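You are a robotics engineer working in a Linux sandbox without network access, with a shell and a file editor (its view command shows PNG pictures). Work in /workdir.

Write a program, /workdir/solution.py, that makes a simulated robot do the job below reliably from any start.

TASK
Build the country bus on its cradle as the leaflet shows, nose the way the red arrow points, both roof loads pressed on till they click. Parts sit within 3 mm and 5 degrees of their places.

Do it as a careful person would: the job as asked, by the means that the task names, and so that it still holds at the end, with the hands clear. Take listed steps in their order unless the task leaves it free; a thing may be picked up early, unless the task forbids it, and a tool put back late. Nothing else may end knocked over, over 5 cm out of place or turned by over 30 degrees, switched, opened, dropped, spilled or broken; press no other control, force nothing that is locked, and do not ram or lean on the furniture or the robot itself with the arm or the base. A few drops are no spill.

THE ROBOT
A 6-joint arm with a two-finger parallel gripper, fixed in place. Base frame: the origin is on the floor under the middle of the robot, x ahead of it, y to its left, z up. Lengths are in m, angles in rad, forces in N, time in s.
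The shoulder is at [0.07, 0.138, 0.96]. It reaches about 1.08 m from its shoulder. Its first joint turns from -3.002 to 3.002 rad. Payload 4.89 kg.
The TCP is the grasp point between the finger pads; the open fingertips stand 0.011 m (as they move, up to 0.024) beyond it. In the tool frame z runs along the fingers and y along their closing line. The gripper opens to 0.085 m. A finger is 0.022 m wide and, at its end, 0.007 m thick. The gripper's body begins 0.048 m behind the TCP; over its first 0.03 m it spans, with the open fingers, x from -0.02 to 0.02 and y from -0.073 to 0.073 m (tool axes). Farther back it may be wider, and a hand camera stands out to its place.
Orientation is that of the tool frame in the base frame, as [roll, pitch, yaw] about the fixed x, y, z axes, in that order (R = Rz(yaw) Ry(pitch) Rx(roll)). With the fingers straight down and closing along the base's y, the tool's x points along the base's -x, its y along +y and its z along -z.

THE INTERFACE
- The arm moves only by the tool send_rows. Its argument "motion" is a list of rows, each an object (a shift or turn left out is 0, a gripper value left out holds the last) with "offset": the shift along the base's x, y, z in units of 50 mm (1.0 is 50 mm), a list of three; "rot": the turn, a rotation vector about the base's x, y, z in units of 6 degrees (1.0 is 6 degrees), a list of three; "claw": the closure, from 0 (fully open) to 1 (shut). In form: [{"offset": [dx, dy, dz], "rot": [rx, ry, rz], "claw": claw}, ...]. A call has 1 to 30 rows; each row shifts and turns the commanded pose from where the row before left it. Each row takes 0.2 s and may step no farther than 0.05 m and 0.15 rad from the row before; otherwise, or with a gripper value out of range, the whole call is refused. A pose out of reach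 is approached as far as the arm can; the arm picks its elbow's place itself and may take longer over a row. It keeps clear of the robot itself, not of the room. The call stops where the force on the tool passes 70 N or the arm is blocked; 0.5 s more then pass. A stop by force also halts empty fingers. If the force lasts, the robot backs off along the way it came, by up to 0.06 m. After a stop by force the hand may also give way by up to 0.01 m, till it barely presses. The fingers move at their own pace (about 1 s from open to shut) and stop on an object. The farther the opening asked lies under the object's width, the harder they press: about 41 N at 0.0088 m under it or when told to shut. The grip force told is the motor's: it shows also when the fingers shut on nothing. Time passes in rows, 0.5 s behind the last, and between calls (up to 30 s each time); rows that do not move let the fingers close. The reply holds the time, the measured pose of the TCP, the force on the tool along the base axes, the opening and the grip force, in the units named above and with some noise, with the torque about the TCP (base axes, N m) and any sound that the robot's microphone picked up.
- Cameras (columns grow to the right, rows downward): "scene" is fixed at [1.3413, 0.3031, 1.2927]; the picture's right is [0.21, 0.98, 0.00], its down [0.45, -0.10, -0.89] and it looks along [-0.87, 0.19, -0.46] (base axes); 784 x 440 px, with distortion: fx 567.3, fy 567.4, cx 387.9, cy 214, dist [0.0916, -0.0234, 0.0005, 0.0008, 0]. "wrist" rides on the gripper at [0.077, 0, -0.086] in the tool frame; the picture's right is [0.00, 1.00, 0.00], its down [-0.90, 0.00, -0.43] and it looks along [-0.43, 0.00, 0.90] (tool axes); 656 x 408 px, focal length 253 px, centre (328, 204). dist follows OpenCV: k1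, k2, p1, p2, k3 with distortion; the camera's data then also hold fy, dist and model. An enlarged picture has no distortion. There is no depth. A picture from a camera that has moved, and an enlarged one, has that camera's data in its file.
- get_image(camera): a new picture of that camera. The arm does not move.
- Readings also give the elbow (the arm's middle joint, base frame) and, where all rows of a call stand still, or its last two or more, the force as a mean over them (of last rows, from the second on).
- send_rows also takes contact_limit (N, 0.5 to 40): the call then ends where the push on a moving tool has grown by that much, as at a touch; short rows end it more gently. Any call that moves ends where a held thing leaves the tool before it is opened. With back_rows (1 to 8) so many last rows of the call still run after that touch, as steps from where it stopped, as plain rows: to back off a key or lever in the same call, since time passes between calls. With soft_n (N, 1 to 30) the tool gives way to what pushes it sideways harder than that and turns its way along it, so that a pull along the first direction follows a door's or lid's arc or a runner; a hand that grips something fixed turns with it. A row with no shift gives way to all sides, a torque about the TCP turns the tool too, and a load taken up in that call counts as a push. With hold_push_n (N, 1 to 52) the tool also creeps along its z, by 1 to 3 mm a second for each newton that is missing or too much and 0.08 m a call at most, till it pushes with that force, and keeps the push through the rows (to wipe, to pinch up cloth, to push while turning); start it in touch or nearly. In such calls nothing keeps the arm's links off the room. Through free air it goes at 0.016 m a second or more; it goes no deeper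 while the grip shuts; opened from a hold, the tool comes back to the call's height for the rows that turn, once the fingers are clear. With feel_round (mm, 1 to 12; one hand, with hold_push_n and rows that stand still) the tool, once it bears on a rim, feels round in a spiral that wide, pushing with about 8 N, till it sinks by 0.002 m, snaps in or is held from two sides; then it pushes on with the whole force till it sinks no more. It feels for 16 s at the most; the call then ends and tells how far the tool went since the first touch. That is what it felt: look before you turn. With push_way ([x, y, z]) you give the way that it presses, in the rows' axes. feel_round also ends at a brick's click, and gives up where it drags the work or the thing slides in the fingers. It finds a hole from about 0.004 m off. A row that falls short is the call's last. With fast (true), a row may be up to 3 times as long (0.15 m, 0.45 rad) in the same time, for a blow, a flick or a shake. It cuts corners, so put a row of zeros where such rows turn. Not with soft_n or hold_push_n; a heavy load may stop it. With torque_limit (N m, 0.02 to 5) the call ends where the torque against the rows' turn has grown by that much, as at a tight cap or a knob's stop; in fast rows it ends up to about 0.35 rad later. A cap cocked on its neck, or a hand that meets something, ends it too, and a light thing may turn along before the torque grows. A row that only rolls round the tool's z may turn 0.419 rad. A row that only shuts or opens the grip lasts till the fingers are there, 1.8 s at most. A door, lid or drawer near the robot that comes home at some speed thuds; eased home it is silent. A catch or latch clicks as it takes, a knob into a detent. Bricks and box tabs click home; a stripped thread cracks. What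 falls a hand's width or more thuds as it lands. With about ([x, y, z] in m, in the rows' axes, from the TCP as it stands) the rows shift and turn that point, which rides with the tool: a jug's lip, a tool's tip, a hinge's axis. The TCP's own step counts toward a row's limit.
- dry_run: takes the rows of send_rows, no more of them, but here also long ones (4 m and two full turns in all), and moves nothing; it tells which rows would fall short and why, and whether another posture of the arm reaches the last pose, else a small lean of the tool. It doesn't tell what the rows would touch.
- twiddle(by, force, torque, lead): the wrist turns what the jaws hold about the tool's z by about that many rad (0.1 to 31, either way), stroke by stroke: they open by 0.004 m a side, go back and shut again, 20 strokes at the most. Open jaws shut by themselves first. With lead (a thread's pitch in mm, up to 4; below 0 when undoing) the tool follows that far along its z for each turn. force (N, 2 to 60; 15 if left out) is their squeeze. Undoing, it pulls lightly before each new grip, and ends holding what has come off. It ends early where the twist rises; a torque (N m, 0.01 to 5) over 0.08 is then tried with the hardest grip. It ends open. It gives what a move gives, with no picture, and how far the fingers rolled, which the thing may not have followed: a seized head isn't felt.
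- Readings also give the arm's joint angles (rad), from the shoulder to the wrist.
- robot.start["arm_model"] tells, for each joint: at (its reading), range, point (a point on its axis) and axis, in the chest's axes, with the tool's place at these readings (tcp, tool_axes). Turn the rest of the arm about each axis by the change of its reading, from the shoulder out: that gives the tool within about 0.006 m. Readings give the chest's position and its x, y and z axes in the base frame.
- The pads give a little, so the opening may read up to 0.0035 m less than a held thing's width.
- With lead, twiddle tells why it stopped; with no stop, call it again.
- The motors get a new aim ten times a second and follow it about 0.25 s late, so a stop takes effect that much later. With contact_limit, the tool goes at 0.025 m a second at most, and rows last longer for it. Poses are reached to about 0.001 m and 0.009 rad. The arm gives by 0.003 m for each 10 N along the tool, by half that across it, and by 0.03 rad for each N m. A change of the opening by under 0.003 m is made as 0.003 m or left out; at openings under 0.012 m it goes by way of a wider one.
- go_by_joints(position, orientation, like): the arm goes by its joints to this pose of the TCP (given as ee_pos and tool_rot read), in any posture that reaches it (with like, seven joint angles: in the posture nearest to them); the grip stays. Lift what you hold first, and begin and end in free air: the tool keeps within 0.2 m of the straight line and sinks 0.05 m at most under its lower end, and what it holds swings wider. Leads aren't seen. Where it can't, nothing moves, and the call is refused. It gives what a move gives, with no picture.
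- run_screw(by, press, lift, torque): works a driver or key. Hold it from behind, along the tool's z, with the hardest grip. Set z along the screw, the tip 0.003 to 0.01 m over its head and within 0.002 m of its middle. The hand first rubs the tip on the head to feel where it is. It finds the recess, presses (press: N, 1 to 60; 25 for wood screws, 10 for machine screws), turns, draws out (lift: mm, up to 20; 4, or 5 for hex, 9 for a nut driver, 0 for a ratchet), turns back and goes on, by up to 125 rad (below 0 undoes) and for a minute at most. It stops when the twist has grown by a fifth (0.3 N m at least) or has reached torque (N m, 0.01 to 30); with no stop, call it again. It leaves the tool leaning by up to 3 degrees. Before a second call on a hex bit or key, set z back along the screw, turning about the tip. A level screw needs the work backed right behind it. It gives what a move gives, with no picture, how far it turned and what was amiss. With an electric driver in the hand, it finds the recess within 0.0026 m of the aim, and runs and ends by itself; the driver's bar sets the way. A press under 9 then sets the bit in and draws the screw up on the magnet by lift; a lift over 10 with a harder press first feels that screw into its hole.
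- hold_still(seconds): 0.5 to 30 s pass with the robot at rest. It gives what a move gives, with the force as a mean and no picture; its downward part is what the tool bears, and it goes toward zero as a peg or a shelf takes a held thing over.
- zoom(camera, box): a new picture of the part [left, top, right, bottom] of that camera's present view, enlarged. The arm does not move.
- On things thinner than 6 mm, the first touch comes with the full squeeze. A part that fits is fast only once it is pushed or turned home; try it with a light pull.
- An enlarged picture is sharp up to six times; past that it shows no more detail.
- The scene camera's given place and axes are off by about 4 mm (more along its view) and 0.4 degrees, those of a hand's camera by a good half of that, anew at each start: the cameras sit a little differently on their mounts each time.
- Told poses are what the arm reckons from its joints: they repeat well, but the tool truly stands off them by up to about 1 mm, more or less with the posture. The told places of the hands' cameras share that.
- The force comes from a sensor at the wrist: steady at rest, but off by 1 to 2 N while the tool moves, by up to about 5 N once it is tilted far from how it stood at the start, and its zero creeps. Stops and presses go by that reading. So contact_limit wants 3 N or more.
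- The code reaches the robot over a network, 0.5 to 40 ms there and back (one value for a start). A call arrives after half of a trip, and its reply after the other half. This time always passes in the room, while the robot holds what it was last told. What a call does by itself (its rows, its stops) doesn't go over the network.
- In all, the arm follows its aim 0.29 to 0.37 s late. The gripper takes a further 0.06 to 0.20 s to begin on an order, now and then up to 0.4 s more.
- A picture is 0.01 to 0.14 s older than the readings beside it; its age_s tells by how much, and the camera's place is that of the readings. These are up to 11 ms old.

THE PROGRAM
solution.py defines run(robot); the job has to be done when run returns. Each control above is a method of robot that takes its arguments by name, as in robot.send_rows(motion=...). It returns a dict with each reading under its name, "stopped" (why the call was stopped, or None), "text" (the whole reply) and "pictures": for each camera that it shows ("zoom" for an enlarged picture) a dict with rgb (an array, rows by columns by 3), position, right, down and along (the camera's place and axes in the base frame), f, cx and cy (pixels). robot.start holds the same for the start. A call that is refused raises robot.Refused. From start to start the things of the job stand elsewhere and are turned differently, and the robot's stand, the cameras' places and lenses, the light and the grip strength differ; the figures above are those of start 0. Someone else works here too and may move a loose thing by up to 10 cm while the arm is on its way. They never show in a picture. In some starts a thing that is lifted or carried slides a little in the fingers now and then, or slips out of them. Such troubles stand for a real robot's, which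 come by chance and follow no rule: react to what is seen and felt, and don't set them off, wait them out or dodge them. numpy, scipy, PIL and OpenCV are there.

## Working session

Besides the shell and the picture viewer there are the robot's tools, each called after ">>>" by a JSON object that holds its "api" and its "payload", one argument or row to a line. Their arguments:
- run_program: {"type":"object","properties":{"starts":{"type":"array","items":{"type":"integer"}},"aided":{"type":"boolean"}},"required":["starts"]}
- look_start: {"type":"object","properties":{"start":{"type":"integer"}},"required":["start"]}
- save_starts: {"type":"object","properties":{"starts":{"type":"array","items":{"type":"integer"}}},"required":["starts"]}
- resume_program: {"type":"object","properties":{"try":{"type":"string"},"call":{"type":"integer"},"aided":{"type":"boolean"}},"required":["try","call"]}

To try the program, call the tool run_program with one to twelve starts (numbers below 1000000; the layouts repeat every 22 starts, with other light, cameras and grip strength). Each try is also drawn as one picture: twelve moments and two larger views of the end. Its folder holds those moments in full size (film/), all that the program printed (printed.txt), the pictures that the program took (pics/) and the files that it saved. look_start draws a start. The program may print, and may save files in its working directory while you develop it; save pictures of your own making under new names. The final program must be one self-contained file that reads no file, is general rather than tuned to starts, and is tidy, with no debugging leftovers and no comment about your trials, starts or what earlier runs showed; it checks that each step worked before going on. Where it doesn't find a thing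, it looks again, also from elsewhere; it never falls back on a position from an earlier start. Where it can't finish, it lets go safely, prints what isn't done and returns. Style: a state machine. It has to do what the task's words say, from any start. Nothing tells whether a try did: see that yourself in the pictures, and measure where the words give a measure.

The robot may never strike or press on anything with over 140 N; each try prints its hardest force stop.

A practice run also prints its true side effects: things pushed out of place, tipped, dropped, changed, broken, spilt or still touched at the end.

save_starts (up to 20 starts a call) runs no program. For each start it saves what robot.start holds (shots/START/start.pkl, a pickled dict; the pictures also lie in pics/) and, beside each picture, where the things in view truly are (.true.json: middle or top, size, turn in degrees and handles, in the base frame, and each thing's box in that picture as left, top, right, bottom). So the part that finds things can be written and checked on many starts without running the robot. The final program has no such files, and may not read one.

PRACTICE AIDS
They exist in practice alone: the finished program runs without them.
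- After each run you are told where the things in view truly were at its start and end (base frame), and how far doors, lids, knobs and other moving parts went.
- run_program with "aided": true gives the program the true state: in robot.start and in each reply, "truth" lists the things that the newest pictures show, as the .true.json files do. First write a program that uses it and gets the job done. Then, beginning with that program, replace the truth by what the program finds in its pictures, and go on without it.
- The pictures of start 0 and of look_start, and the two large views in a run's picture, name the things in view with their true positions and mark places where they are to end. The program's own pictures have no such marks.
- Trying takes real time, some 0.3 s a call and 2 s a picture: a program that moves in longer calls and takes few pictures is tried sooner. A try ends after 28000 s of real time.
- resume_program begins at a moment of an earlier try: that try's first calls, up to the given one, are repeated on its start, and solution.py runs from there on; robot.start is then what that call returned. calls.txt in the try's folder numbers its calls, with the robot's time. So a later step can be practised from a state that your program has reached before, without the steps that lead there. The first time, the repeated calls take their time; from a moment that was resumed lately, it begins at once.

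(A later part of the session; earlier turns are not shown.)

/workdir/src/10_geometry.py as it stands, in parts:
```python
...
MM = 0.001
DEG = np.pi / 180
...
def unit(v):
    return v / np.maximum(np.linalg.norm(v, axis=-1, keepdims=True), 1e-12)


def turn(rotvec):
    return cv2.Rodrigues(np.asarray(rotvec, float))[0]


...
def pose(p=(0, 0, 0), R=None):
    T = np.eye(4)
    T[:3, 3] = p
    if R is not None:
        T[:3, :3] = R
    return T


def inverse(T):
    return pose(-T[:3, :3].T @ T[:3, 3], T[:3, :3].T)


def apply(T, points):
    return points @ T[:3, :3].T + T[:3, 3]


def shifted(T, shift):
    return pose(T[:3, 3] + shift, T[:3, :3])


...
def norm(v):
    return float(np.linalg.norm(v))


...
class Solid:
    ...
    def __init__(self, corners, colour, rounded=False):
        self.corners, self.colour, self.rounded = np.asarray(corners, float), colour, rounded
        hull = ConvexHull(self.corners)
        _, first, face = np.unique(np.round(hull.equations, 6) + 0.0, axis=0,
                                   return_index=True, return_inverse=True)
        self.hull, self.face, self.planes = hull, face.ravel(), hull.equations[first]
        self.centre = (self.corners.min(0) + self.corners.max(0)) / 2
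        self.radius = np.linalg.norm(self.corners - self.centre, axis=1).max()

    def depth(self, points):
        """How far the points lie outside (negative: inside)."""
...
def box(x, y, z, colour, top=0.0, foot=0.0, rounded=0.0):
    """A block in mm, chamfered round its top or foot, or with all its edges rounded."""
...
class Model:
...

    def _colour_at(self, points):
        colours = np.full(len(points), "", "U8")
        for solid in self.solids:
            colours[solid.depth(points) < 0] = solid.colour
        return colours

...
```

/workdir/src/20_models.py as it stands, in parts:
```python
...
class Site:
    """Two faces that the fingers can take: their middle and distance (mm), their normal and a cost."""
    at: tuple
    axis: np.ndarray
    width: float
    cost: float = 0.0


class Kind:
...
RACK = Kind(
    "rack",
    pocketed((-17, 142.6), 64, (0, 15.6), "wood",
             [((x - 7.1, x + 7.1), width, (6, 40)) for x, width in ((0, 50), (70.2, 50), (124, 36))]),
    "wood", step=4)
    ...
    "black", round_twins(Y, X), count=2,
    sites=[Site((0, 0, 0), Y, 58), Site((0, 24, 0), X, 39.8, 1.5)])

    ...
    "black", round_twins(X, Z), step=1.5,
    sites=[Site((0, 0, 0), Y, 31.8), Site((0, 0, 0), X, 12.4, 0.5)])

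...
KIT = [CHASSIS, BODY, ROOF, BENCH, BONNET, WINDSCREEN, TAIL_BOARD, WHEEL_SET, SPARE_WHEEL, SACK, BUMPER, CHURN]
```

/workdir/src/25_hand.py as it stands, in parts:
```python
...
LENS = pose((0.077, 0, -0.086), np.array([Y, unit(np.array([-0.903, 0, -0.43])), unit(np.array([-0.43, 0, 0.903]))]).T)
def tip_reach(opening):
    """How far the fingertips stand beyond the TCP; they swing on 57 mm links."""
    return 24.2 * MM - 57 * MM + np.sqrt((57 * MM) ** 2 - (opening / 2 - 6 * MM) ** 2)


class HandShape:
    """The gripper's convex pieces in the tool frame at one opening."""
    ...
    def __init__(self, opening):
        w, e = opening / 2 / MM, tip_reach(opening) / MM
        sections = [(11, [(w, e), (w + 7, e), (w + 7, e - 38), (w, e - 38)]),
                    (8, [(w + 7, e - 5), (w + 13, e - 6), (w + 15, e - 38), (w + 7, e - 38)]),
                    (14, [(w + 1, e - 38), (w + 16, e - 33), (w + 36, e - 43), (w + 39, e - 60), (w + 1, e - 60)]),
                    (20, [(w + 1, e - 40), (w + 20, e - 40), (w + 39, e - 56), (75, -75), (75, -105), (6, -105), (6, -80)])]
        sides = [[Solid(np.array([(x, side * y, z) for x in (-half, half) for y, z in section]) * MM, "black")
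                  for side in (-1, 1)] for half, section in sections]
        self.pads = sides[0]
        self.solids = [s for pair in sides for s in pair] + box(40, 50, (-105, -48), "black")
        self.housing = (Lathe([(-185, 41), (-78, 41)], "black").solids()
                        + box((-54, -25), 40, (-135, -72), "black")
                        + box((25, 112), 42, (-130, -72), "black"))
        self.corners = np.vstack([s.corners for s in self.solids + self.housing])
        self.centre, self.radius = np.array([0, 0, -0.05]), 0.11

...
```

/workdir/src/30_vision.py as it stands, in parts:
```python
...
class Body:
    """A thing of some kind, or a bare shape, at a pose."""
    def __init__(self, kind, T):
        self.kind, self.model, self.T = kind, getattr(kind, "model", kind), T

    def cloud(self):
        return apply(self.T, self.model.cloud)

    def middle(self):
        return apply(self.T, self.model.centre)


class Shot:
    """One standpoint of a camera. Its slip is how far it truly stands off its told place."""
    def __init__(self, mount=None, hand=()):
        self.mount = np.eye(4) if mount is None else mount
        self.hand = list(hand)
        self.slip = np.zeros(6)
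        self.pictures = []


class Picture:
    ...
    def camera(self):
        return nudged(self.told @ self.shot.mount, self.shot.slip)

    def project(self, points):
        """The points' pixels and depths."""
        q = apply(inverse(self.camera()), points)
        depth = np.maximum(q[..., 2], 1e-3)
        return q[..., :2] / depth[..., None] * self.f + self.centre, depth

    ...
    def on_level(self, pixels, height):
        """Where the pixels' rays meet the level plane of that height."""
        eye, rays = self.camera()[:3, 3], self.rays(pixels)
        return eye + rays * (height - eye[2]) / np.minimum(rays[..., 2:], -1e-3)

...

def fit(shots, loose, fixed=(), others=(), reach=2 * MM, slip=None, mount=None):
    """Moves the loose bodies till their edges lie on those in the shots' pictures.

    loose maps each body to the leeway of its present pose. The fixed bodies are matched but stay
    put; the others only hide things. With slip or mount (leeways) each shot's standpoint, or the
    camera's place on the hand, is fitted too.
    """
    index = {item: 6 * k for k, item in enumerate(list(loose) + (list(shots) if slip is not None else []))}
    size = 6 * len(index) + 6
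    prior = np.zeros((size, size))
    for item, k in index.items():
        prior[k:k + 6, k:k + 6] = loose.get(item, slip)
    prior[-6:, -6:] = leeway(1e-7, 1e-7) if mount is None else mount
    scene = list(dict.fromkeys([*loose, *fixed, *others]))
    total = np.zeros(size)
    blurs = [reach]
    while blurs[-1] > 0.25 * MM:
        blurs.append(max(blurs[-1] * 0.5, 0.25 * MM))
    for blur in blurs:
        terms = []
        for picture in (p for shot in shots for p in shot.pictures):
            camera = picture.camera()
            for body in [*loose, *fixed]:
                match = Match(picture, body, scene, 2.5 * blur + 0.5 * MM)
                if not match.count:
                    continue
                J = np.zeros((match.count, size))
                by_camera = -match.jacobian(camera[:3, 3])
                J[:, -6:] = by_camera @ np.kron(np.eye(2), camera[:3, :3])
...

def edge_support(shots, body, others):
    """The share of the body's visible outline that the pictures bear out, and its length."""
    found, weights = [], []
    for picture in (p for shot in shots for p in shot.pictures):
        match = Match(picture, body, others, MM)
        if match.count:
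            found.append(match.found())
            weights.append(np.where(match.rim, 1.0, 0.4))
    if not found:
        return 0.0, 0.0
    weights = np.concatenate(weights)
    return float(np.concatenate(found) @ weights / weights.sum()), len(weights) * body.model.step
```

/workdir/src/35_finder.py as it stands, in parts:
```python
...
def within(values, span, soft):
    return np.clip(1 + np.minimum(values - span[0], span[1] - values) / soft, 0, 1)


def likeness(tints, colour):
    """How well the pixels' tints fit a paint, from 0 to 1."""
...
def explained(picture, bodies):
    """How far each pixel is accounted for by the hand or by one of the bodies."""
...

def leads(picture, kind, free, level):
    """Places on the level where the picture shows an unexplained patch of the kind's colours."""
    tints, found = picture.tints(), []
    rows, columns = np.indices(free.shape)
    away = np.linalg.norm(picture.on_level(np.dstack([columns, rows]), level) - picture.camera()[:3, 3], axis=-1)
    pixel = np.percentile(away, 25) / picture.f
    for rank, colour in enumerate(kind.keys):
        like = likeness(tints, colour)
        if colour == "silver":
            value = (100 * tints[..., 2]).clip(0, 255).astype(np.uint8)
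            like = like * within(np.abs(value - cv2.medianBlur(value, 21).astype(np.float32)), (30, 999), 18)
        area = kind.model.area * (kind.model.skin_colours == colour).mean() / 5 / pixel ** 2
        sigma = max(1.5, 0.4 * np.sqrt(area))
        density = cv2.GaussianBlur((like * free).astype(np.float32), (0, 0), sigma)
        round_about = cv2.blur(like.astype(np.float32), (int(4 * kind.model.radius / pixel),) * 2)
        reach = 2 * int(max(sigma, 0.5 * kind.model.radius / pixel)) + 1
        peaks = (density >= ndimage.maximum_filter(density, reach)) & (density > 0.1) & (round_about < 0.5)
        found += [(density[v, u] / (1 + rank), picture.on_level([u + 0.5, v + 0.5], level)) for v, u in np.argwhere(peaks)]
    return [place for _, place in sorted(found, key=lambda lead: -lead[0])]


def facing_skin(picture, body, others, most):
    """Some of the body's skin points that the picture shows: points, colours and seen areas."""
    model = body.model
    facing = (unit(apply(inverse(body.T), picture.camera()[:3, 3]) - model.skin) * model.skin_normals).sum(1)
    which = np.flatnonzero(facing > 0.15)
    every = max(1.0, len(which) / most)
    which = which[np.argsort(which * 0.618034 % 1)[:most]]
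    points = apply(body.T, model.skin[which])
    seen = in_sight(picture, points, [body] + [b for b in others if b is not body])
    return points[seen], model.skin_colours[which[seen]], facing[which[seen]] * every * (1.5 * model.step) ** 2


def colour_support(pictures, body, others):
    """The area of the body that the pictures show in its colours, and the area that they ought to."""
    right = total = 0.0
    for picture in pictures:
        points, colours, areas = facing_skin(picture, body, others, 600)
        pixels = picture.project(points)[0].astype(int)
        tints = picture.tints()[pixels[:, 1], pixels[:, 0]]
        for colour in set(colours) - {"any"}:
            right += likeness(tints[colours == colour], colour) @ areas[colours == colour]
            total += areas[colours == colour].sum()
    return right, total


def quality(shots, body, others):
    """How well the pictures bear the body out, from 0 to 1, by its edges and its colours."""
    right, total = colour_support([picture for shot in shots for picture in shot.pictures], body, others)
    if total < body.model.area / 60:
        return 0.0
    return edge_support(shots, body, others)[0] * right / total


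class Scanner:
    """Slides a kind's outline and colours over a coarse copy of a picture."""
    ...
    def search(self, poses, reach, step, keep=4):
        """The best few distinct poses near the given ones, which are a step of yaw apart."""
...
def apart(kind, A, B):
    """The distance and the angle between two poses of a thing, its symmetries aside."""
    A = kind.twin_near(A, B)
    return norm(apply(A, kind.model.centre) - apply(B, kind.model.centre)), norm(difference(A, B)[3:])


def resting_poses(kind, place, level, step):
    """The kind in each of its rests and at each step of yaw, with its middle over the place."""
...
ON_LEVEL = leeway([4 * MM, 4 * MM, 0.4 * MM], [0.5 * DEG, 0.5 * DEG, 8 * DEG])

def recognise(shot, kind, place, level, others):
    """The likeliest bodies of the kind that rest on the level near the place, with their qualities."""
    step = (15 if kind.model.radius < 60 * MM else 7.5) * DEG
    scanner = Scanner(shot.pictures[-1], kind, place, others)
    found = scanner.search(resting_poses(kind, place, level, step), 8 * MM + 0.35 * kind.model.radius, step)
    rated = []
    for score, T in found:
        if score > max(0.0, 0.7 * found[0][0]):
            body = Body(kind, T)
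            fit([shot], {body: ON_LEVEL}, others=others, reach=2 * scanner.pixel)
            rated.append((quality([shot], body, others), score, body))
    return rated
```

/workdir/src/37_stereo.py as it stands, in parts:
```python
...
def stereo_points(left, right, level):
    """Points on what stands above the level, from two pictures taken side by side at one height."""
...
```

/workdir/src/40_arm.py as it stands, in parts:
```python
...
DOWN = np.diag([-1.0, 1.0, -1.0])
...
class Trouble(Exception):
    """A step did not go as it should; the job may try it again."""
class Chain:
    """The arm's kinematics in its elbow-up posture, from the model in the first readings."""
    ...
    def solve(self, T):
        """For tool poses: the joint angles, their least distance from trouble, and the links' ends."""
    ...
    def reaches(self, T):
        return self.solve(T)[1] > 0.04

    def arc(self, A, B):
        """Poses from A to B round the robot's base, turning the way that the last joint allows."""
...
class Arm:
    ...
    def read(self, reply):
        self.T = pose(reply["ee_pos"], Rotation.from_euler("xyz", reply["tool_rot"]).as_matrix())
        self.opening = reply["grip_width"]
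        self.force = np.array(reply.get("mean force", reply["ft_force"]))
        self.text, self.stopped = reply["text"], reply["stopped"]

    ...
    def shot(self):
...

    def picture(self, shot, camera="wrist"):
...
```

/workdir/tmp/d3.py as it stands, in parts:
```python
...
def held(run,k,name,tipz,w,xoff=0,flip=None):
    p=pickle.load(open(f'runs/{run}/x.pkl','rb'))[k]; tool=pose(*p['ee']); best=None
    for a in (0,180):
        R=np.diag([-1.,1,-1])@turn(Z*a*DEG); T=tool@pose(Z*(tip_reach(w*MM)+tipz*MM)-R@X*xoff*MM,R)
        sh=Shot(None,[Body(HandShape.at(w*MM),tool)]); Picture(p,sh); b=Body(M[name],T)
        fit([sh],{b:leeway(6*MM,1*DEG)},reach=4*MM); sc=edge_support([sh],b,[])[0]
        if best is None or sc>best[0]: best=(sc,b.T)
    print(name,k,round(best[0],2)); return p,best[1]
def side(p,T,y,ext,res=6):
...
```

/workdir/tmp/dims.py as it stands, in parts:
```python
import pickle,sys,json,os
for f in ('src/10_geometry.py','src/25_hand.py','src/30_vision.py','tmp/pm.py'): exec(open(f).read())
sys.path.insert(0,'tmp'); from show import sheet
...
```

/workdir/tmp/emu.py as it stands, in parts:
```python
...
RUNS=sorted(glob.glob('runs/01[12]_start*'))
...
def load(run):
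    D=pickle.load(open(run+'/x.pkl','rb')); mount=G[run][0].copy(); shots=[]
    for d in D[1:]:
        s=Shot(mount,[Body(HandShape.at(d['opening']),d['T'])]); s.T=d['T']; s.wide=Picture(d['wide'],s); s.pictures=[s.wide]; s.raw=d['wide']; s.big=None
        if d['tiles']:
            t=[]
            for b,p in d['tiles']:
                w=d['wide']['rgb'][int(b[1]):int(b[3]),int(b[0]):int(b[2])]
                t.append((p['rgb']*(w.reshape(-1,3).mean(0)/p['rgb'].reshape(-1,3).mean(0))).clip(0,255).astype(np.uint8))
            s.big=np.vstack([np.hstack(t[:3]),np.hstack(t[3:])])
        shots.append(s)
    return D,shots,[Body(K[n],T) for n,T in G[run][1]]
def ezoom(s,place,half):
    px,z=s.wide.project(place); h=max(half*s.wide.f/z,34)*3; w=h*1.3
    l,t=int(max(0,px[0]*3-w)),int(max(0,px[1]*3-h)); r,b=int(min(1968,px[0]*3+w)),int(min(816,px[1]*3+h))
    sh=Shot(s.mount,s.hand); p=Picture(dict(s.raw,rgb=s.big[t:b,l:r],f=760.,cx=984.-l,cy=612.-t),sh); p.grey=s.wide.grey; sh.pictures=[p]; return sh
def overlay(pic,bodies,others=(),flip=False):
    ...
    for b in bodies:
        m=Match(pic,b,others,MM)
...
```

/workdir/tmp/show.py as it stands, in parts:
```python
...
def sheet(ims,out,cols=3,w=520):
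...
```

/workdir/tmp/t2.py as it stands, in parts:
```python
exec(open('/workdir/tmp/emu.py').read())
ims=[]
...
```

View /workdir/tmp/a.png

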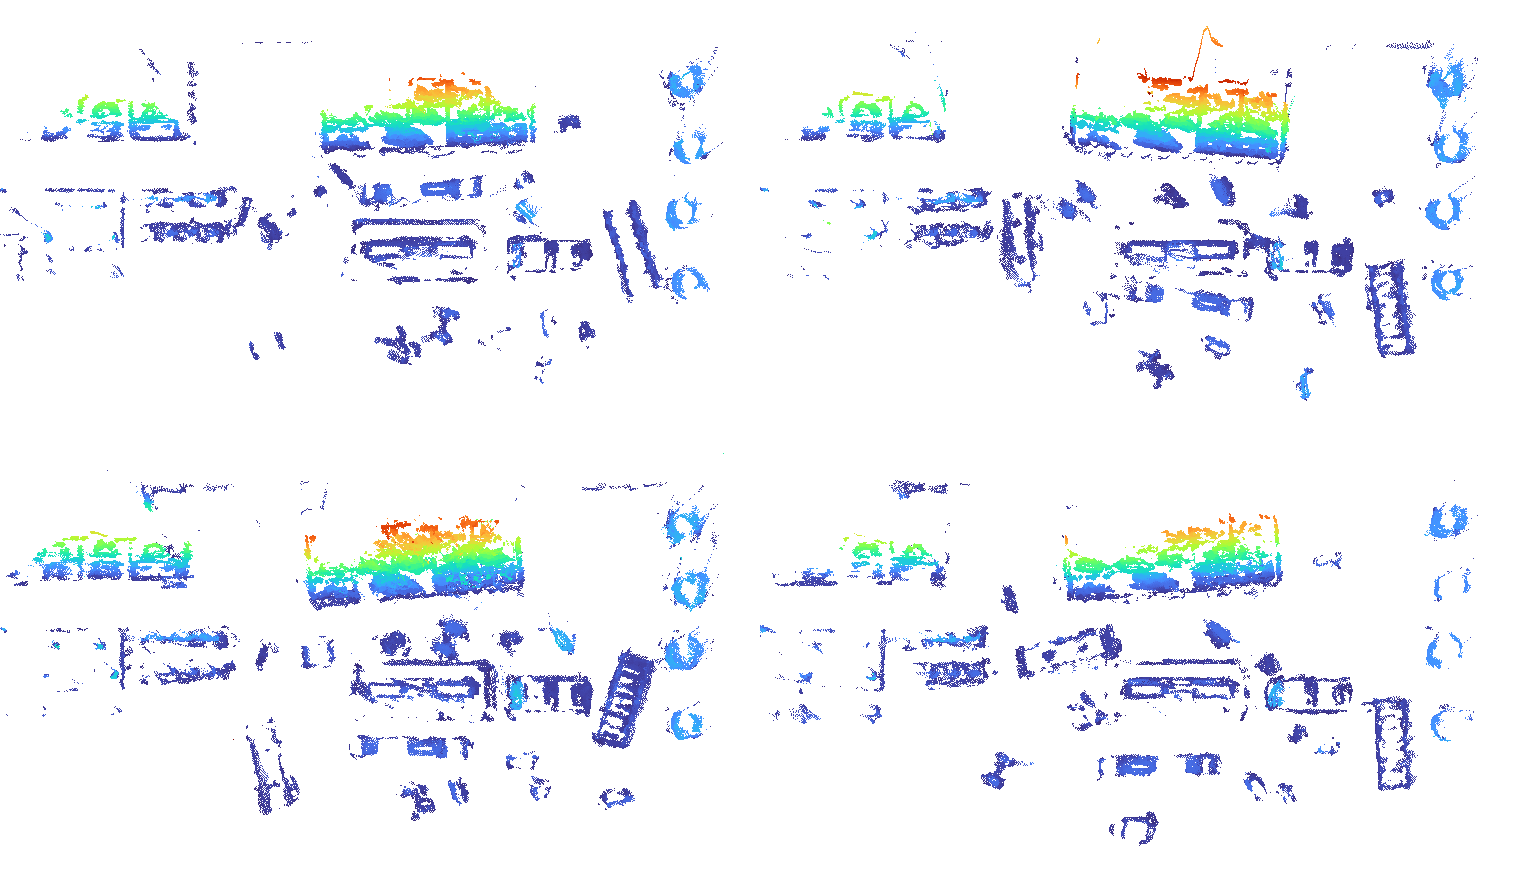

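```bash
cd /workdir
python3 - <<'E'
s=open('src/30_vision.py').read()
s=s.replace('''        self.slip = np.zeros(6)
        self.pictures = []
''','''        self.slip = np.zeros(6)
''')
s=s.replace("def fit(shots, loose,","def fit(pictures, loose,").replace("those in the shots' pictures.","those in the pictures.")
s=s.replace("(list(shots) if slip is not None else []))}","(shots if slip is not None else []))}")
s=s.replace("    index = {item: 6 * k for k","    shots = list(dict.fromkeys(picture.shot for picture in pictures))\n    index = {item: 6 * k for k")
s=s.replace("for picture in (p for shot in shots for p in shot.pictures):","for picture in pictures:")
s=s.replace("def edge_support(shots, body, others):","def edge_support(pictures, body, others):")
s=s.replace('''outline that the pictures bear out, and its length."""''','''outline that the pictures bear out."""''')
s=s.replace("        return 0.0, 0.0\n","        return 0.0\n").replace(" / weights.sum()), len(weights) * body.model.step"," / weights.sum())")
s=s.replace('''        self.kind, self.model, self.T = kind, getattr(kind, "model", kind), T
''','''        self.kind, self.model, self.T = kind, getattr(kind, "model", kind), T
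        self.pictures = []
''')
open('src/30_vision.py','w').write(s)

s=open('src/35_finder.py').read()
s=s.replace('''def quality(shots, body, others):''','''def quality(pictures, body, others):''')
s=s.replace("colour_support([picture for shot in shots for picture in shot.pictures], body, others)","colour_support(pictures, body, others)")
s=s.replace("edge_support(shots, body, others)[0] *","edge_support(pictures, body, others) *")
a=s.index("def recognise(")
s=s[:a]+'''def recognise(picture, kind, place, levels, others):
    """Likely bodies of the kind that rest on one of the levels near the place, the best first."""
    step = (15 if kind.model.radius < 60 * MM else 7.5) * DEG
    scanner = Scanner(picture, kind, place, others)
    pixel = picture.project(place)[0]
    poses = [T for level in levels for T in resting_poses(kind, picture.on_level(pixel, level + 15 * MM), level, step)]
    found = scanner.search(poses, 8 * MM + 0.4 * kind.model.radius, step)
    bodies = [Body(kind, T) for score, T in found if score > max(0.0, 0.7 * found[0][0])]
    for body in bodies:
        fit([picture], {body: ON_LEVEL}, others=others, reach=2 * scanner.pixel)
        body.pictures, body.quality = [picture], quality([picture], body, others)
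    return sorted(bodies, key=lambda body: -body.quality)
'''
a=s.index("def leads("); b=s.index("def facing_skin")
s=s[:a]+'''def leads(picture, kind, free, level):
    """Places over the level where the picture has an unexplained patch of the kind's colours."""
    tints, model, found = picture.tints(), kind.model, []
    level += 15 * MM
    pixel = 1.1 * (picture.camera()[2, 3] - level) / picture.f
    sigma = 0.5 * model.radius / pixel
    shrink = max(1, int(sigma / 4))
    for rank, colour in enumerate(kind.keys):
        like = likeness(tints, colour)
        if colour == "silver":
            value = (100 * tints[..., 2]).clip(0, 255).astype(np.uint8)
            like = like * within(np.abs(value - cv2.medianBlur(value, 21).astype(np.float32)), (30, 999), 18)
        small = cv2.resize((like * free).astype(np.float32), None, fx=1 / shrink, fy=1 / shrink, interpolation=cv2.INTER_AREA)
        density = cv2.GaussianBlur(small, (0, 0), sigma / shrink)
        expected = model.area * (model.skin_colours == colour).mean() / 5 / (3 * np.pi * (sigma * pixel) ** 2)
        peaks = (density >= ndimage.maximum_filter(density, 2 * int(sigma / shrink) + 1)) & (density > 0.12 * expected)
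        for v, u in np.argwhere(peaks):
            oddness = abs(np.log(density[v, u] / expected)) + rank
            found.append((oddness, picture.on_level(np.array([u + 0.5, v + 0.5]) * shrink, level)))
    return [place for oddness, place in sorted(found, key=lambda lead: lead[0]) if oddness < 2.5]


'''+s[b:]
open('src/35_finder.py','w').write(s)

s=open('src/10_geometry.py').read()
s=s.replace("_colour_at","colour_at")
s=s.replace('''        self.centre = (self.corners.min(0) + self.corners.max(0)) / 2
        self.radius = np.linalg.norm(self.corners - self.centre, axis=1).max()

    def depth''','''        self.low, self.high = self.corners.min(0), self.corners.max(0)
        self.centre = (self.low + self.high) / 2
        self.radius = np.linalg.norm(self.corners - self.centre, axis=1).max()

    def depth''')
open('src/10_geometry.py','w').write(s)

s=open('src/20_models.py').read()
s=s.replace('''    """Two faces that the fingers can take: their middle and distance (mm), their normal and a cost."""''','''    """Two faces that the fingers can take: their middle (mm), normal, distance (mm) and a cost."""''')
s=s.replace('''    cost: float = 0.0
''','''    cost: float = 0.0
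    curved: bool = False
''')
s=s.replace("X, 39.8, 1.5)","X, 39.8, 1.5, True)").replace("Site((0, 0, 0), Y, 31.8)","Site((0, 0, 0), Y, 31.8, 0, True)").replace("Y, 36)]","Y, 36, 0, True)]").replace("Y, 26)]","Y, 26, 0, True)]")
open('src/20_models.py','w').write(s)

s=open('src/25_hand.py').read()
s=s.replace('''        self.pads = sides[0]
''','')
s=s.replace('''        self.housing = (Lathe''','''        housing = (Lathe''').replace('''                        + box((-54''','''                   + box((-54''').replace('''                        + box((25''','''                   + box((25''')
s=s.replace('''        self.corners = np.vstack([s.corners for s in self.solids + self.housing])
''','''        self.half = [s for s in self.solids + housing if s.high[1] > 0]
        self.corners = np.vstack([s.corners for s in self.solids + housing])
''')
open('src/25_hand.py','w').write(s)
E
cat > src/50_planner.py <<'E'


# ---------------------------------------------------------------- keeping clear

AMPLE = 20 * MM
LINK_RADIUS = 62 * MM


class Obstacles:
    """The table's level and points on all that stands on it, each with a margin to keep from it."""

    def __init__(self, chain, table, points, margins):
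        self.chain, self.table = chain, table
        self.points, self.margins = points.astype(np.float32), margins.astype(np.float32)
        self.tree = cKDTree(points)

    def near(self, place, radius):
        keep = np.linalg.norm((self.points - place)[:, :2], axis=1) < radius
        return Obstacles(self.chain, self.table, self.points[keep], self.margins[keep])

    def gap(self, T, opening, load=None):
        """The room round the arm, the hand and a solid that it holds, up to what is ample."""
        hand, links = HandShape.at(opening), self.chain.solve(T)[2]
        corners = hand.corners if load is None else np.vstack([hand.corners, load.corners])
        bones = np.linspace(links[:-1], links[1:], 9).reshape(-1, 3)
        room = min(AMPLE, (corners @ T[2, :3]).min() + T[2, 3] - self.table - 1.5 * MM,
                   min(bones[:, 2].min() - self.table, self.tree.query(bones, distance_upper_bound=0.1)[0].min()) - LINK_RADIUS)
        if room < 0:
            return room
        local = (self.points - T[:3, 3].astype(np.float32)) @ T[:3, :3].astype(np.float32)
        close = np.flatnonzero(inside(local, corners.min(0), corners.max(0)))
        local, margins = local[close], self.margins[close]
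        folded = np.c_[local[:, 0], np.abs(local[:, 1]), local[:, 2]]
        for solid, points in [(solid, folded) for solid in hand.half] + ([(load, local)] if load else []):
            which = np.flatnonzero(inside(points, solid.low, solid.high))
            if len(which):
                room = min(room, (solid.depth(points[which]) - margins[which]).min())
        return room

    def blocks_view(self, eye, target, spare):
        """Whether something stands on the line of sight, up to the spare distance from its end."""
        line = np.linspace(eye, target + unit(eye - target) * spare, 40)
        return self.tree.query(line, distance_upper_bound=0.01)[0].min() < 6 * MM


def inside(points, low, high):
    """Which of the points are within the ample distance of the box."""
    result = np.ones(len(points), bool)
    for k in (2, 0, 1):
        result &= np.abs(points[:, k] - (low[k] + high[k]) / 2) < (high[k] - low[k]) / 2 + AMPLE + 5 * MM
    return result


def transit(obstacles, start, end, opening, load=None, floor=0.0):
    """The lowest clear path that rises from the start, swings over and comes down on the end."""
    chain = obstacles.chain

    def pulled_in(T):
        inward = unit((chain.base - T[:3, 3]) * [1, 1, 0])
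        tries = np.array([shifted(T, inward * k * 3 * MM) for k in range(50)])
        return tries[np.argmax(chain.reaches(tries))]

    for height in max(floor, min(start[2, 3], end[2, 3])) + np.array([0, 15, 30, 45, 60, 80, 100, 130, 170, 220, 300]) * MM:
        ends = [shifted(T, Z * max(0.0, height - T[2, 3])) for T in (start, end)]
        path = [pulled_in(T) for T in [ends[0]] + chain.arc(*ends)]
        if chain.reaches(np.array(path)).all() and all(obstacles.gap(T, opening, load) > 10 * MM for T in path):
            return path + [end]
    raise Trouble("there is no clear way for the arm")


SIGHT = turn(-Y * 10 * DEG) @ Z


def viewpoint(obstacles, now, target, distance, wanted, opening, size=0.0):
    """A clear tool pose from which the camera sees the target, near one of the wanted directions."""
    options = []
    for yaw, lean, share in itertools.product(range(0, 360, 15), (-35, -20, -10, 0, 10, 20, 30, 40), (1, 1.25, 1.6)):
        R = turn(Z * yaw * DEG) @ turn(-Y * lean * DEG) @ DOWN
        cost = np.arccos((np.array(wanted) @ R @ SIGHT).max().clip(-1, 1)) * 4 + abs(lean) / 60 + 2 * (share - 1)
        options.append((cost, pose(target - R @ (SIGHT * distance * share + LENS[:3, 3]), R)))
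    costs, poses = (np.array(column) for column in zip(*options))
    joints, slack, _ = obstacles.chain.solve(poses)
    costs += 0.3 * np.abs(joints[:, 5] - obstacles.chain.solve(now)[0][5]) + 2 * np.maximum(0.3 - slack, 0)
    for k in np.argsort(costs):
        T = poses[k]
        if slack[k] > 0.1 and obstacles.gap(T, opening) > 15 * MM \
                and not obstacles.blocks_view(apply(T, LENS[:3, 3]), target, size):
            return T
    raise Trouble("there is no clear place to look from")


# ---------------------------------------------------------------- choosing grips

class Grips:
    """Tool poses in a thing's own frame, with the width that each takes and a cost."""
    known = {}

    def __init__(self, kind, poses, widths, costs):
        self.kind, self.poses, self.widths = kind, np.array(poses), np.array(widths)
        self.costs, self.spares = np.array(costs, np.float32), {}

    @classmethod
    def of(cls, kind):
        if kind not in cls.known:
            cls.known[kind] = cls(kind, *zip(*(grip for site in kind.sites for grip in cls._at_site(kind, site))))
        return cls.known[kind]

    @staticmethod
    def _at_site(kind, site):
        at, width, y = np.array(site.at) * MM, site.width * MM, site.axis
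        grid = np.array(list(itertools.product(np.arange(-39, 40, 2) * MM, repeat=2))) @ [np.roll(y, 1), np.roll(y, 2)]
        solid = [kind.model.colour_at(at + grid + s * y * (width / 2 - 0.8 * MM)) != "" for s in (-1, 1)]
        face, rows = grid[solid[0] & solid[1]], []
        for angle in range(0, 360, 10):
            z = turn(y * angle * DEG) @ np.roll(y, 1)
            x = np.cross(y, z)
            for bite, side in itertools.product((10, 7, 4) if site.curved else (10, 7, 4, 2, -1), (0, -4, 4, -8, 8)):
                area = 4 * np.sum((np.abs(face @ x / MM - side) < 11) & (np.abs(face @ z / MM - bite + 18) < 18))
                tcp = at + x * side * MM + z * (bite * MM - tip_reach(width))
                rows += [(pose(tcp, np.array([s * x, s * y, z]).T), area, abs(side) / 20 + (10 - bite) / 30) for s in (-1, 1)]
        best = min(250, max(area for _, area, _ in rows))
        return [(T, width, site.cost + cost + 2 * max(0, 1 - area / best) ** 2)
                for T, area, cost in rows if area > 0.25 * best]

    def openings(self, grip):
        """The openings, widest first, with which the hand gets round the thing for that grip."""
        if grip not in self.spares:
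            width, local = self.widths[grip], apply(inverse(self.poses[grip]), self.kind.model.cloud)
            local[:, 1] = np.abs(local[:, 1])

            def clear(opening):
                return all(solid.depth(local[inside(local, solid.low, solid.high)]).min(initial=1) > 0.7 * MM
                           for solid in HandShape.at(opening).half)

            spares = (14 * MM, 9 * MM, 5 * MM) if clear(width + 3 * MM) else ()
            self.spares[grip] = [max(width + s, 14 * MM) for s in spares if clear(width + s)]
            if not self.spares[grip]:
                self.costs[grip] = np.inf
        return self.spares[grip]


class Stance:
    """A pose in which a thing is taken or left, and the cost of each grip of it there.

    The costs begin as bounds from reach and lean alone; settle adds the check for room.
    """

    def __init__(self, grips, T, obstacles, standoff=np.zeros(3), cost=0.0):
        self.grips, self.T, self.obstacles, self.standoff, self.cost = grips, T, obstacles, standoff, cost
        self.frames, self.opening = T @ grips.kind.twins, {}
        x, y, z = (self.frames[:, 2, :3] @ grips.poses[:, :3, k].T for k in range(3))
        height = self.frames[:, 2, :] @ grips.poses[:, :, 3].T - obstacles.table
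        tips = height + z * tip_reach(grips.widths) - 11 * MM * np.abs(x) - (grips.widths / 2 + 9 * MM) * np.abs(y)
        housing = height - 72 * MM * z + np.minimum(112 * MM * x, -54 * MM * x)
        twin, grip = np.nonzero((z < -0.15) & (np.abs(y) < 0.7) & (tips > 1.5 * MM) & (housing > 5 * MM))
        tools = self.frames[twin] @ grips.poses[grip]
        lifted = tools + pose(standoff + Z * 40 * MM) - np.eye(4)
        slack = np.minimum(obstacles.chain.solve(tools)[1], obstacles.chain.solve(lifted)[1])
        lean = np.arccos(-z[twin, grip].clip(-1, 1))
        self.costs = np.full(z.shape, np.inf, np.float32)
        self.costs[twin, grip] = np.where(
            slack > 0.06, 0.5 * (lean / (30 * DEG)) ** 2 + 6 * y[twin, grip] ** 2 + 3 * np.maximum(0.3 - slack, 0), np.inf)
        self.best = self.costs.min(0)

    def tool(self, grip):
        """The tool's pose and opening for the grip."""
        twin = int(np.argmin(self.costs[:, grip]))
        return self.frames[twin] @ self.grips.poses[grip], self.opening[twin, grip]

    def settle(self, grip):
        """Checks the grip's cheapest way for room; tells whether that had been done before."""
        twin = int(np.argmin(self.costs[:, grip]))
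        if (twin, grip) in self.opening:
            return True
        T, width, penalty = self.frames[twin] @ self.grips.poses[grip], self.grips.widths[grip], np.inf
        self.opening[twin, grip] = None
        room = self.obstacles.gap(T, width) if self.grips.openings(grip) else -1
        if room > 0 and self.standoff[:2].any():
            room = min(room, self.obstacles.gap(shifted(T, self.standoff), width))
        for opening in self.grips.openings(grip) if room > 0 else ():
            least = min(room, self.obstacles.gap(T, opening))
            cost = 1.0 * max(0, 1 - least / (5 * MM)) ** 2 + 0.6 * max(0, 1 - (opening - width) / (14 * MM))
            if least > 0 and cost < penalty and all(
                    self.obstacles.gap(shifted(T, Z * rise * MM), opening) > 0 for rise in (15, 40, 80)):
                penalty, self.opening[twin, grip] = cost, opening
        self.costs[twin, grip] += penalty
        self.best[grip] = self.costs[:, grip].min()
        return False


REGRASP_COST = 5.0


def cheapest_route(grips, start, stops, goal):
    """The cost of the cheapest way from start to goal by the stops, and its (stance, grip, stance) legs."""
    onward, via = [grips.costs + goal.best], [None]
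    table = np.array([stop.best for stop in stops])
    for _ in range(2 if stops else 0):
        via.append((table + onward[-1]).min(1) + [REGRASP_COST + stop.cost for stop in stops])
        onward.append(grips.costs + (table + via[-1][:, None].astype(np.float32)).min(0))
    totals = np.array(onward) + start.best
    hops, grip = np.unravel_index(np.argmin(totals), totals.shape)
    cost, legs = totals[hops, grip], []
    for left in range(hops, 0, -1):
        stop = stops[int(np.argmin(table[:, grip] + via[left]))]
        legs.append((start, int(grip), stop))
        start, grip = stop, np.argmin(stop.best + onward[left - 1])
    return cost, legs + [(start, int(grip), goal)]


def best_route(grips, start, stops, goal, tries):
    """The cheapest route that has room all along, as its cost and its first leg."""
    for _ in range(tries):
        cost, legs = cheapest_route(grips, start, stops, goal)
        if not np.isfinite(cost):
            break
        if all([stance.settle(grip) for here, grip, there in legs for stance in (here, there)]):
            return cost, legs[0]
    return np.inf, None
E
cat > src/60_world.py <<'E'


# ---------------------------------------------------------------- what is known of the table

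WORK_AREA = np.array([0.58, 0.40])


class World:
    """The table, the bodies that have been recognised on it, and the clutter that has not."""

    def __init__(self, chain):
        self.chain, self.cradle, self.bodies = chain, None, []
        self.relief, self.ground = np.zeros((0, 3)), np.zeros((0, 3))
        self.headroom, self._clutter = 0.29, None

    @property
    def table(self):
        return self.cradle.T[2, 3]

    def add(self, body):
        self.bodies.append(body)
        self.account_for(body.cloud())

    def account_for(self, cloud):
        """Notes that a known thing has stood there, so that its place is table and not clutter."""
        self.ground = np.vstack([self.ground, cloud[::7]])
        self._clutter = None

    def add_relief(self, points):
        local = apply(inverse(self.cradle.T), points)
        self.relief = np.vstack([self.relief, points[(local[:, 2] > 12 * MM) & (np.abs(local[:, :2]) < 0.8).all(1)]])
        self._clutter = None

    def clutter(self):
        """Columns of points under the relief that no known thing accounts for."""
        if self._clutter is None:
            strange = cKDTree(self.ground[:, :2]).query(self.relief[:, :2], distance_upper_bound=0.02)[0] > 18 * MM
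            local = apply(inverse(self.cradle.T), self.relief[strange])
            self._clutter = apply(self.cradle.T, columns(local))
        return self._clutter

    def obstacles(self, without=(), snug=()):
        """All but the given bodies; the snug ones have been measured well and get a small margin."""
        clouds = [(body.cloud(), 0.8 * MM if body in snug else 2 * MM) for body in self.bodies if body not in without]
        clouds.append((self.clutter(), 5 * MM))
        return Obstacles(self.chain, self.table + self.headroom, np.vstack([cloud for cloud, _ in clouds]),
                         np.concatenate([np.full(len(cloud), margin) for cloud, margin in clouds]))

    def in_work_area(self, place):
        return (np.abs(apply(inverse(self.cradle.T), place)[:2]) < WORK_AREA).all()

    def levels(self, place, radius):
        """The heights of the table and of the upward faces near the place."""
        heights = [self.table]
        for body in self.bodies:
            skin = apply(body.T, body.model.skin[body.model.skin_normals @ body.T[2, :3] > 0.95])
            near = skin[np.linalg.norm((skin - place)[:, :2], axis=1) < radius, 2]
            for height in np.sort(near):
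                if np.sum(np.abs(near - height) < MM) > 5 and np.abs(np.array(heights) - height).min() > 4 * MM:
                    heights.append(height)
        return heights

    def free_spots(self, body, count):
        """Places on the table, in easy reach, with room for the body and the hand."""
        outline = ConvexHull(self.ground[:, :2]).equations
        low, high = self.ground.min(0), self.ground.max(0)
        spots = np.array(list(itertools.product(np.arange(low[0], high[0], 0.015), np.arange(low[1], high[1], 0.015))))
        within_table = -(spots @ outline[:, :2].T + outline[:, 2]).max(1)
        room = cKDTree(self.obstacles([body]).points[:, :2]).query(spots)[0] - body.model.radius
        away = np.linalg.norm(spots - self.chain.base[:2], axis=1)
        merit = (np.minimum(room, 0.09) + 0.3 * np.minimum(within_table - body.model.radius, 0.02)
                 - 0.5 * np.maximum(np.abs(away - 0.6) - 0.1, 0) - 0.05 * np.linalg.norm(spots - body.middle()[:2], axis=1))
        merit[(room < -0.3 * body.model.radius) | (within_table < 0.5 * body.model.radius)] = -np.inf
        chosen = []
        while len(chosen) < count and np.isfinite(merit.max()):
            chosen.append(spots[np.argmax(merit)])
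            merit[np.linalg.norm(spots - chosen[-1], axis=1) < 0.08] = -np.inf
        return chosen


def columns(points):
    """Fills the space under the points. A tall thing is taken to be as tall all along its length."""
    cell, half = 8 * MM, 101
    top, index = np.zeros((2 * half, 2 * half), np.float32), np.floor(points[:, :2] / cell).astype(int) + half
    voxels, counts = np.unique(np.c_[index, np.round(points[:, 2] / cell)].astype(int), axis=0, return_counts=True)
    np.maximum.at(top, tuple(voxels[counts >= 4, :2].T), voxels[counts >= 4, 2] * cell)
    labels, _ = ndimage.label(ndimage.binary_dilation(top > 0))
    top[np.bincount(labels[top > 0], minlength=labels.max() + 1)[labels] < 6] = 0
    top = ndimage.grey_closing(top, 5)
    labels, count = ndimage.label(ndimage.binary_dilation(top > 0.09, iterations=2))
    everywhere = np.argwhere(top >= 0)
    for label in range(1, count + 1):
        cells = np.argwhere((labels == label) & (top > 0.09))
        if len(cells) > 60:
            axes = np.linalg.svd(cells - cells.mean(0), full_matrices=False)[2].T
            along, across = (cells @ axes).T
            u, v = (everywhere @ axes).T
            covered = (u > along.min() - 1) & (u < along.max() + 1) & (v > across.min()) & (v < across.max())
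            profile = [top[tuple(cells[np.abs(across - place) < 1].T)].max(initial=0) for place in v[covered]]
            np.maximum.at(top, tuple(everywhere[covered].T), profile)
    cells = np.argwhere(top > 0)
    heights = top[tuple(cells.T)]
    return np.vstack([np.c_[(cells + 0.5 - half) * cell, heights - drop][heights > drop] for drop in np.arange(0, 0.4, 0.025)])
E
python3 - <<'E'
s=open('/workdir/tmp/emu.py').read()
s=s.replace("s.pictures=[s.wide]; ","").replace("; sh.pictures=[p]; return sh","; return p").replace("sh=Shot(s.mount,s.hand); p=Picture(dict(s.raw,rgb=s.big[t:b,l:r],f=760.,cx=984.-l,cy=612.-t),sh)","p=Picture(dict(s.raw,rgb=s.big[t:b,l:r],f=760.,cx=984.-l,cy=612.-t),s)")
open('/workdir/tmp/emu.py','w').write(s)
E
cat > tmp/t3.py <<'E'
exec(open('/workdir/tmp/emu.py').read())
import collections
ch=Chain(pickle.load(open('shots/0/start.pkl','rb')))
FP=collections.defaultdict(list); TP=collections.defaultdict(list); bad=[]; ims=[]; WS={}
for run in RUNS[int(sys.argv[1])::int(sys.argv[2])]:
    D,shots,B=load(run); W=World(ch); W.cradle=B[-1]; W.add(B[-1]); t0=time.time(); nz=0
    for a,b in zip(shots[::2],shots[1::2]): W.add_relief(stereo_points(a.wide,b.wide,0.74))
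    for s in shots[1::2]:
        free=1-explained(s.wide,W.bodies)
        for k in [RACK]+KIT:
            n=0
            for p in leads(s.wide,k,free,0.74):
                px=s.wide.project(p)[0]; r=k.model.radius*s.wide.f/s.wide.project(p)[1]
                if not W.in_work_area(p) or not(60+r<px[0]<596-r and 0.5*r<px[1]<240): continue
                n+=1
                if n>6: break
                z=ezoom(s,p,k.model.radius*1.4+12*MM); nz+=1
                r=recognise(z,k,p,W.levels(p,15*MM),W.bodies)
                if not r: continue
                e=min((apart(k,r[0].T,b.T) for b in B if b.kind is k),key=lambda e:e[0])
                if e[0]<12*MM:
                    TP[k.name].append((r[0].quality,n))
                    if e[0]>4*MM or e[1]>8*DEG: print(run,k.name,'pose err',round(e[0]*1e3),round(e[1]/DEG),round(r[0].quality,2))
                    if r[0].quality>.5 and not any(norm(r[0].middle()-b.middle())<.01 for b in W.bodies): W.add(r[0]); free=1-explained(s.wide,W.bodies)
                else:
                    FP[k.name].append(r[0].quality)
                    if r[0].quality>.42: im=overlay(z,[r[0]]); cv2.putText(im,f'{k.name} {r[0].quality:.2f}',(2,14),0,.5,(0,255,255)); bad.append(im)
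    print(run,'zooms',nz,'t',round(time.time()-t0),'missing',[k.name for k in [RACK]+KIT if sum(b.kind is k for b in W.bodies)!=k.count],flush=True)
    t0=time.time(); P=apply(inverse(B[-1].T),W.clutter()); print(len(P),time.time()-t0); P=P[np.argsort(P[:,2])]
    im=np.full((440,760,3),255,np.uint8)
    for q in apply(inverse(B[-1].T),W.ground): cv2.circle(im,(int(q[0]*500+420),int(250-q[1]*500)),1,(190,190,190),-1)
    for q,c in zip(P,cv2.applyColorMap((P[:,2]/.3*255).clip(0,255).astype(np.uint8)[None],cv2.COLORMAP_TURBO)[0]): cv2.circle(im,(int(q[0]*500+420),int(250-q[1]*500)),2,c.tolist(),-1)
    ims.append(im); WS[run]=W.relief
for k in [RACK]+KIT: print(f'{k.name:12} TP',np.percentile([q for q,n in TP[k.name]],[0,20,50]),'rank',max(n for q,n in TP[k.name]),'FP',len(FP[k.name]),np.sort(FP[k.name])[::-1][:5])
if bad: sheet(bad[:24],f'tmp/b{sys.argv[1]}.png',6,260)
cv2.imwrite(f'tmp/a{sys.argv[1]}.png',np.vstack([np.hstack(ims[i:i+2]) for i in range(0,len(ims)-1,2)]))
E
export OMP_NUM_THREADS=1 OPENBLAS_NUM_THREADS=1; (python3 tmp/t3.py 0 2 > tmp/o0.txt 2>&1 &  python3 tmp/t3.py 1 2 > tmp/o1.txt 2>&1; wait); cat tmp/o0.txt tmp/o1.txt
```

```text
runs/011_start12 rack pose err 0 180 0.58
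runs/011_start12 windscreen pose err 7 1 0.86
runs/011_start12 churn pose err 5 1 0.39
runs/011_start12 zooms 219 t 61 missing ['bumper']
10348 0.09582829475402832
runs/012_start14 windscreen pose err 7 1 0.82
runs/012_start14 chassis pose err 4 91 0.31
runs/012_start14 zooms 227 t 66 missing ['churn']
9895 0.08165454864501953
runs/012_start18 windscreen pose err 7 1 0.77
runs/012_start18 zooms 240 t 76 missing []
12140 0.1162106990814209
runs/012_start21 windscreen pose err 8 0 0.83
runs/012_start21 zooms 221 t 77 missing []
12445 0.13920211791992188
runs/012_start4 windscreen pose err 8 1 0.75
runs/012_start4 churn pose err 10 168 0.35
runs/012_start4 windscreen pose err 12 90 0.45
runs/012_start4 zooms 228 t 75 missing []
10788 0.09584879875183105
rack         TP [0.579 0.592 0.605] rank 1 FP 4 [0.227 0.208 0.204 0.119]
chassis      TP [0.311 0.727 0.737] rank 2 FP 6 [0.506 0.356 0.257 0.1   0.07 ]
body         TP [0.682 0.723 0.737] rank 1 FP 4 [0.058 0.042 0.037 0.028]
roof         TP [0.74  0.77  0.822] rank 3 FP 12 [0.426 0.315 0.309 0.294 0.269]
bench        TP [0.74  0.781 0.877] rank 3 FP 10 [0.352 0.295 0.283 0.275 0.258]
bonnet       TP [0.732 0.813 0.855] rank 2 FP 9 [0.245 0.214 0.212 0.208 0.198]
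windscreen   TP [0.449 0.754 0.796] rank 4 FP 21 [0.307 0.298 0.293 0.286 0.274]
tail board   TP [0.762 0.781 0.842] rank 1 FP 8 [0.368 0.352 0.351 0.295 0.23 ]
wheel set    TP [0.628 0.716 0.754] rank 6 FP 64 [0.433 0.215 0.206 0.206 0.205]
spare wheel  TP [0.732 0.793 0.811] rank 3 FP 138 [0.547 0.531 0.494 0.468 0.466]
sack         TP [0.687 0.701 0.736] rank 1 FP 62 [0.319 0.286 0.283 0.281 0.249]
bumper       TP [0.761 0.768 0.77 ] rank 3 FP 170 [0.674 0.661 0.66  0.659 0.646]
churn        TP [0.347 0.387 0.714] rank 6 FP 144 [0.559 0.513 0.492 0.479 0.476]
runs/011_start19 chassis pose err 10 0 0.42
runs/011_start19 windscreen pose err 7 1 0.77
runs/011_start19 churn pose err 3 174 0.4
runs/011_start19 zooms 235 t 70 missing []
12125 0.10865354537963867
runs/012_start16 windscreen pose err 8 0 0.76
runs/012_start16 churn pose err 3 178 0.53
runs/012_start16 zooms 210 t 64 missing []
18894 0.1193852424621582
runs/012_start2 windscreen pose err 7 1 0.75
runs/012_start2 churn pose err 1 169 0.41
runs/012_start2 bumper pose err 3 180 0.6
runs/012_start2 zooms 221 t 63 missing []
9012 0.07970261573791504
runs/012_start28 windscreen pose err 7 1 0.85
runs/012_start28 wheel set pose err 6 3 0.24
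runs/012_start28 churn pose err 11 162 0.28
runs/012_start28 zooms 236 t 77 missing []
8714 0.06625151634216309
runs/012_start7 windscreen pose err 7 1 0.8
runs/012_start7 zooms 235 t 84 missing []
9505 0.07262015342712402
rack         TP [0.576 0.578 0.61 ] rank 1 FP 4 [0.21  0.208 0.188 0.146]
chassis      TP [0.423 0.521 0.646] rank 1 FP 8 [0.253 0.186 0.133 0.12  0.093]
body         TP [0.657 0.666 0.699] rank 2 FP 6 [0.072 0.062 0.061 0.057 0.054]
roof         TP [0.556 0.636 0.687] rank 2 FP 8 [0.411 0.336 0.297 0.281 0.263]
bench        TP [0.57  0.775 0.841] rank 3 FP 2 [0.165 0.135]
bonnet       TP [0.607 0.615 0.682] rank 2 FP 10 [0.282 0.244 0.236 0.231 0.218]
windscreen   TP [0.75  0.76  0.771] rank 1 FP 24 [0.342 0.314 0.313 0.287 0.249]
tail board   TP [0.611 0.7   0.737] rank 1 FP 8 [0.342 0.332 0.329 0.321 0.319]
wheel set    TP [0.238 0.628 0.654] rank 6 FP 59 [0.416 0.321 0.261 0.252 0.23 ]
spare wheel  TP [0.759 0.815 0.857] rank 5 FP 137 [0.593 0.497 0.492 0.49  0.489]
sack         TP [0.578 0.618 0.649] rank 3 FP 63 [0.403 0.299 0.279 0.279 0.259]
bumper       TP [0.588 0.612 0.716] rank 6 FP 166 [0.694 0.658 0.645 0.632 0.605]
churn        TP [0.28  0.405 0.641] rank 5 FP 149 [0.535 0.493 0.492 0.478 0.472]
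```

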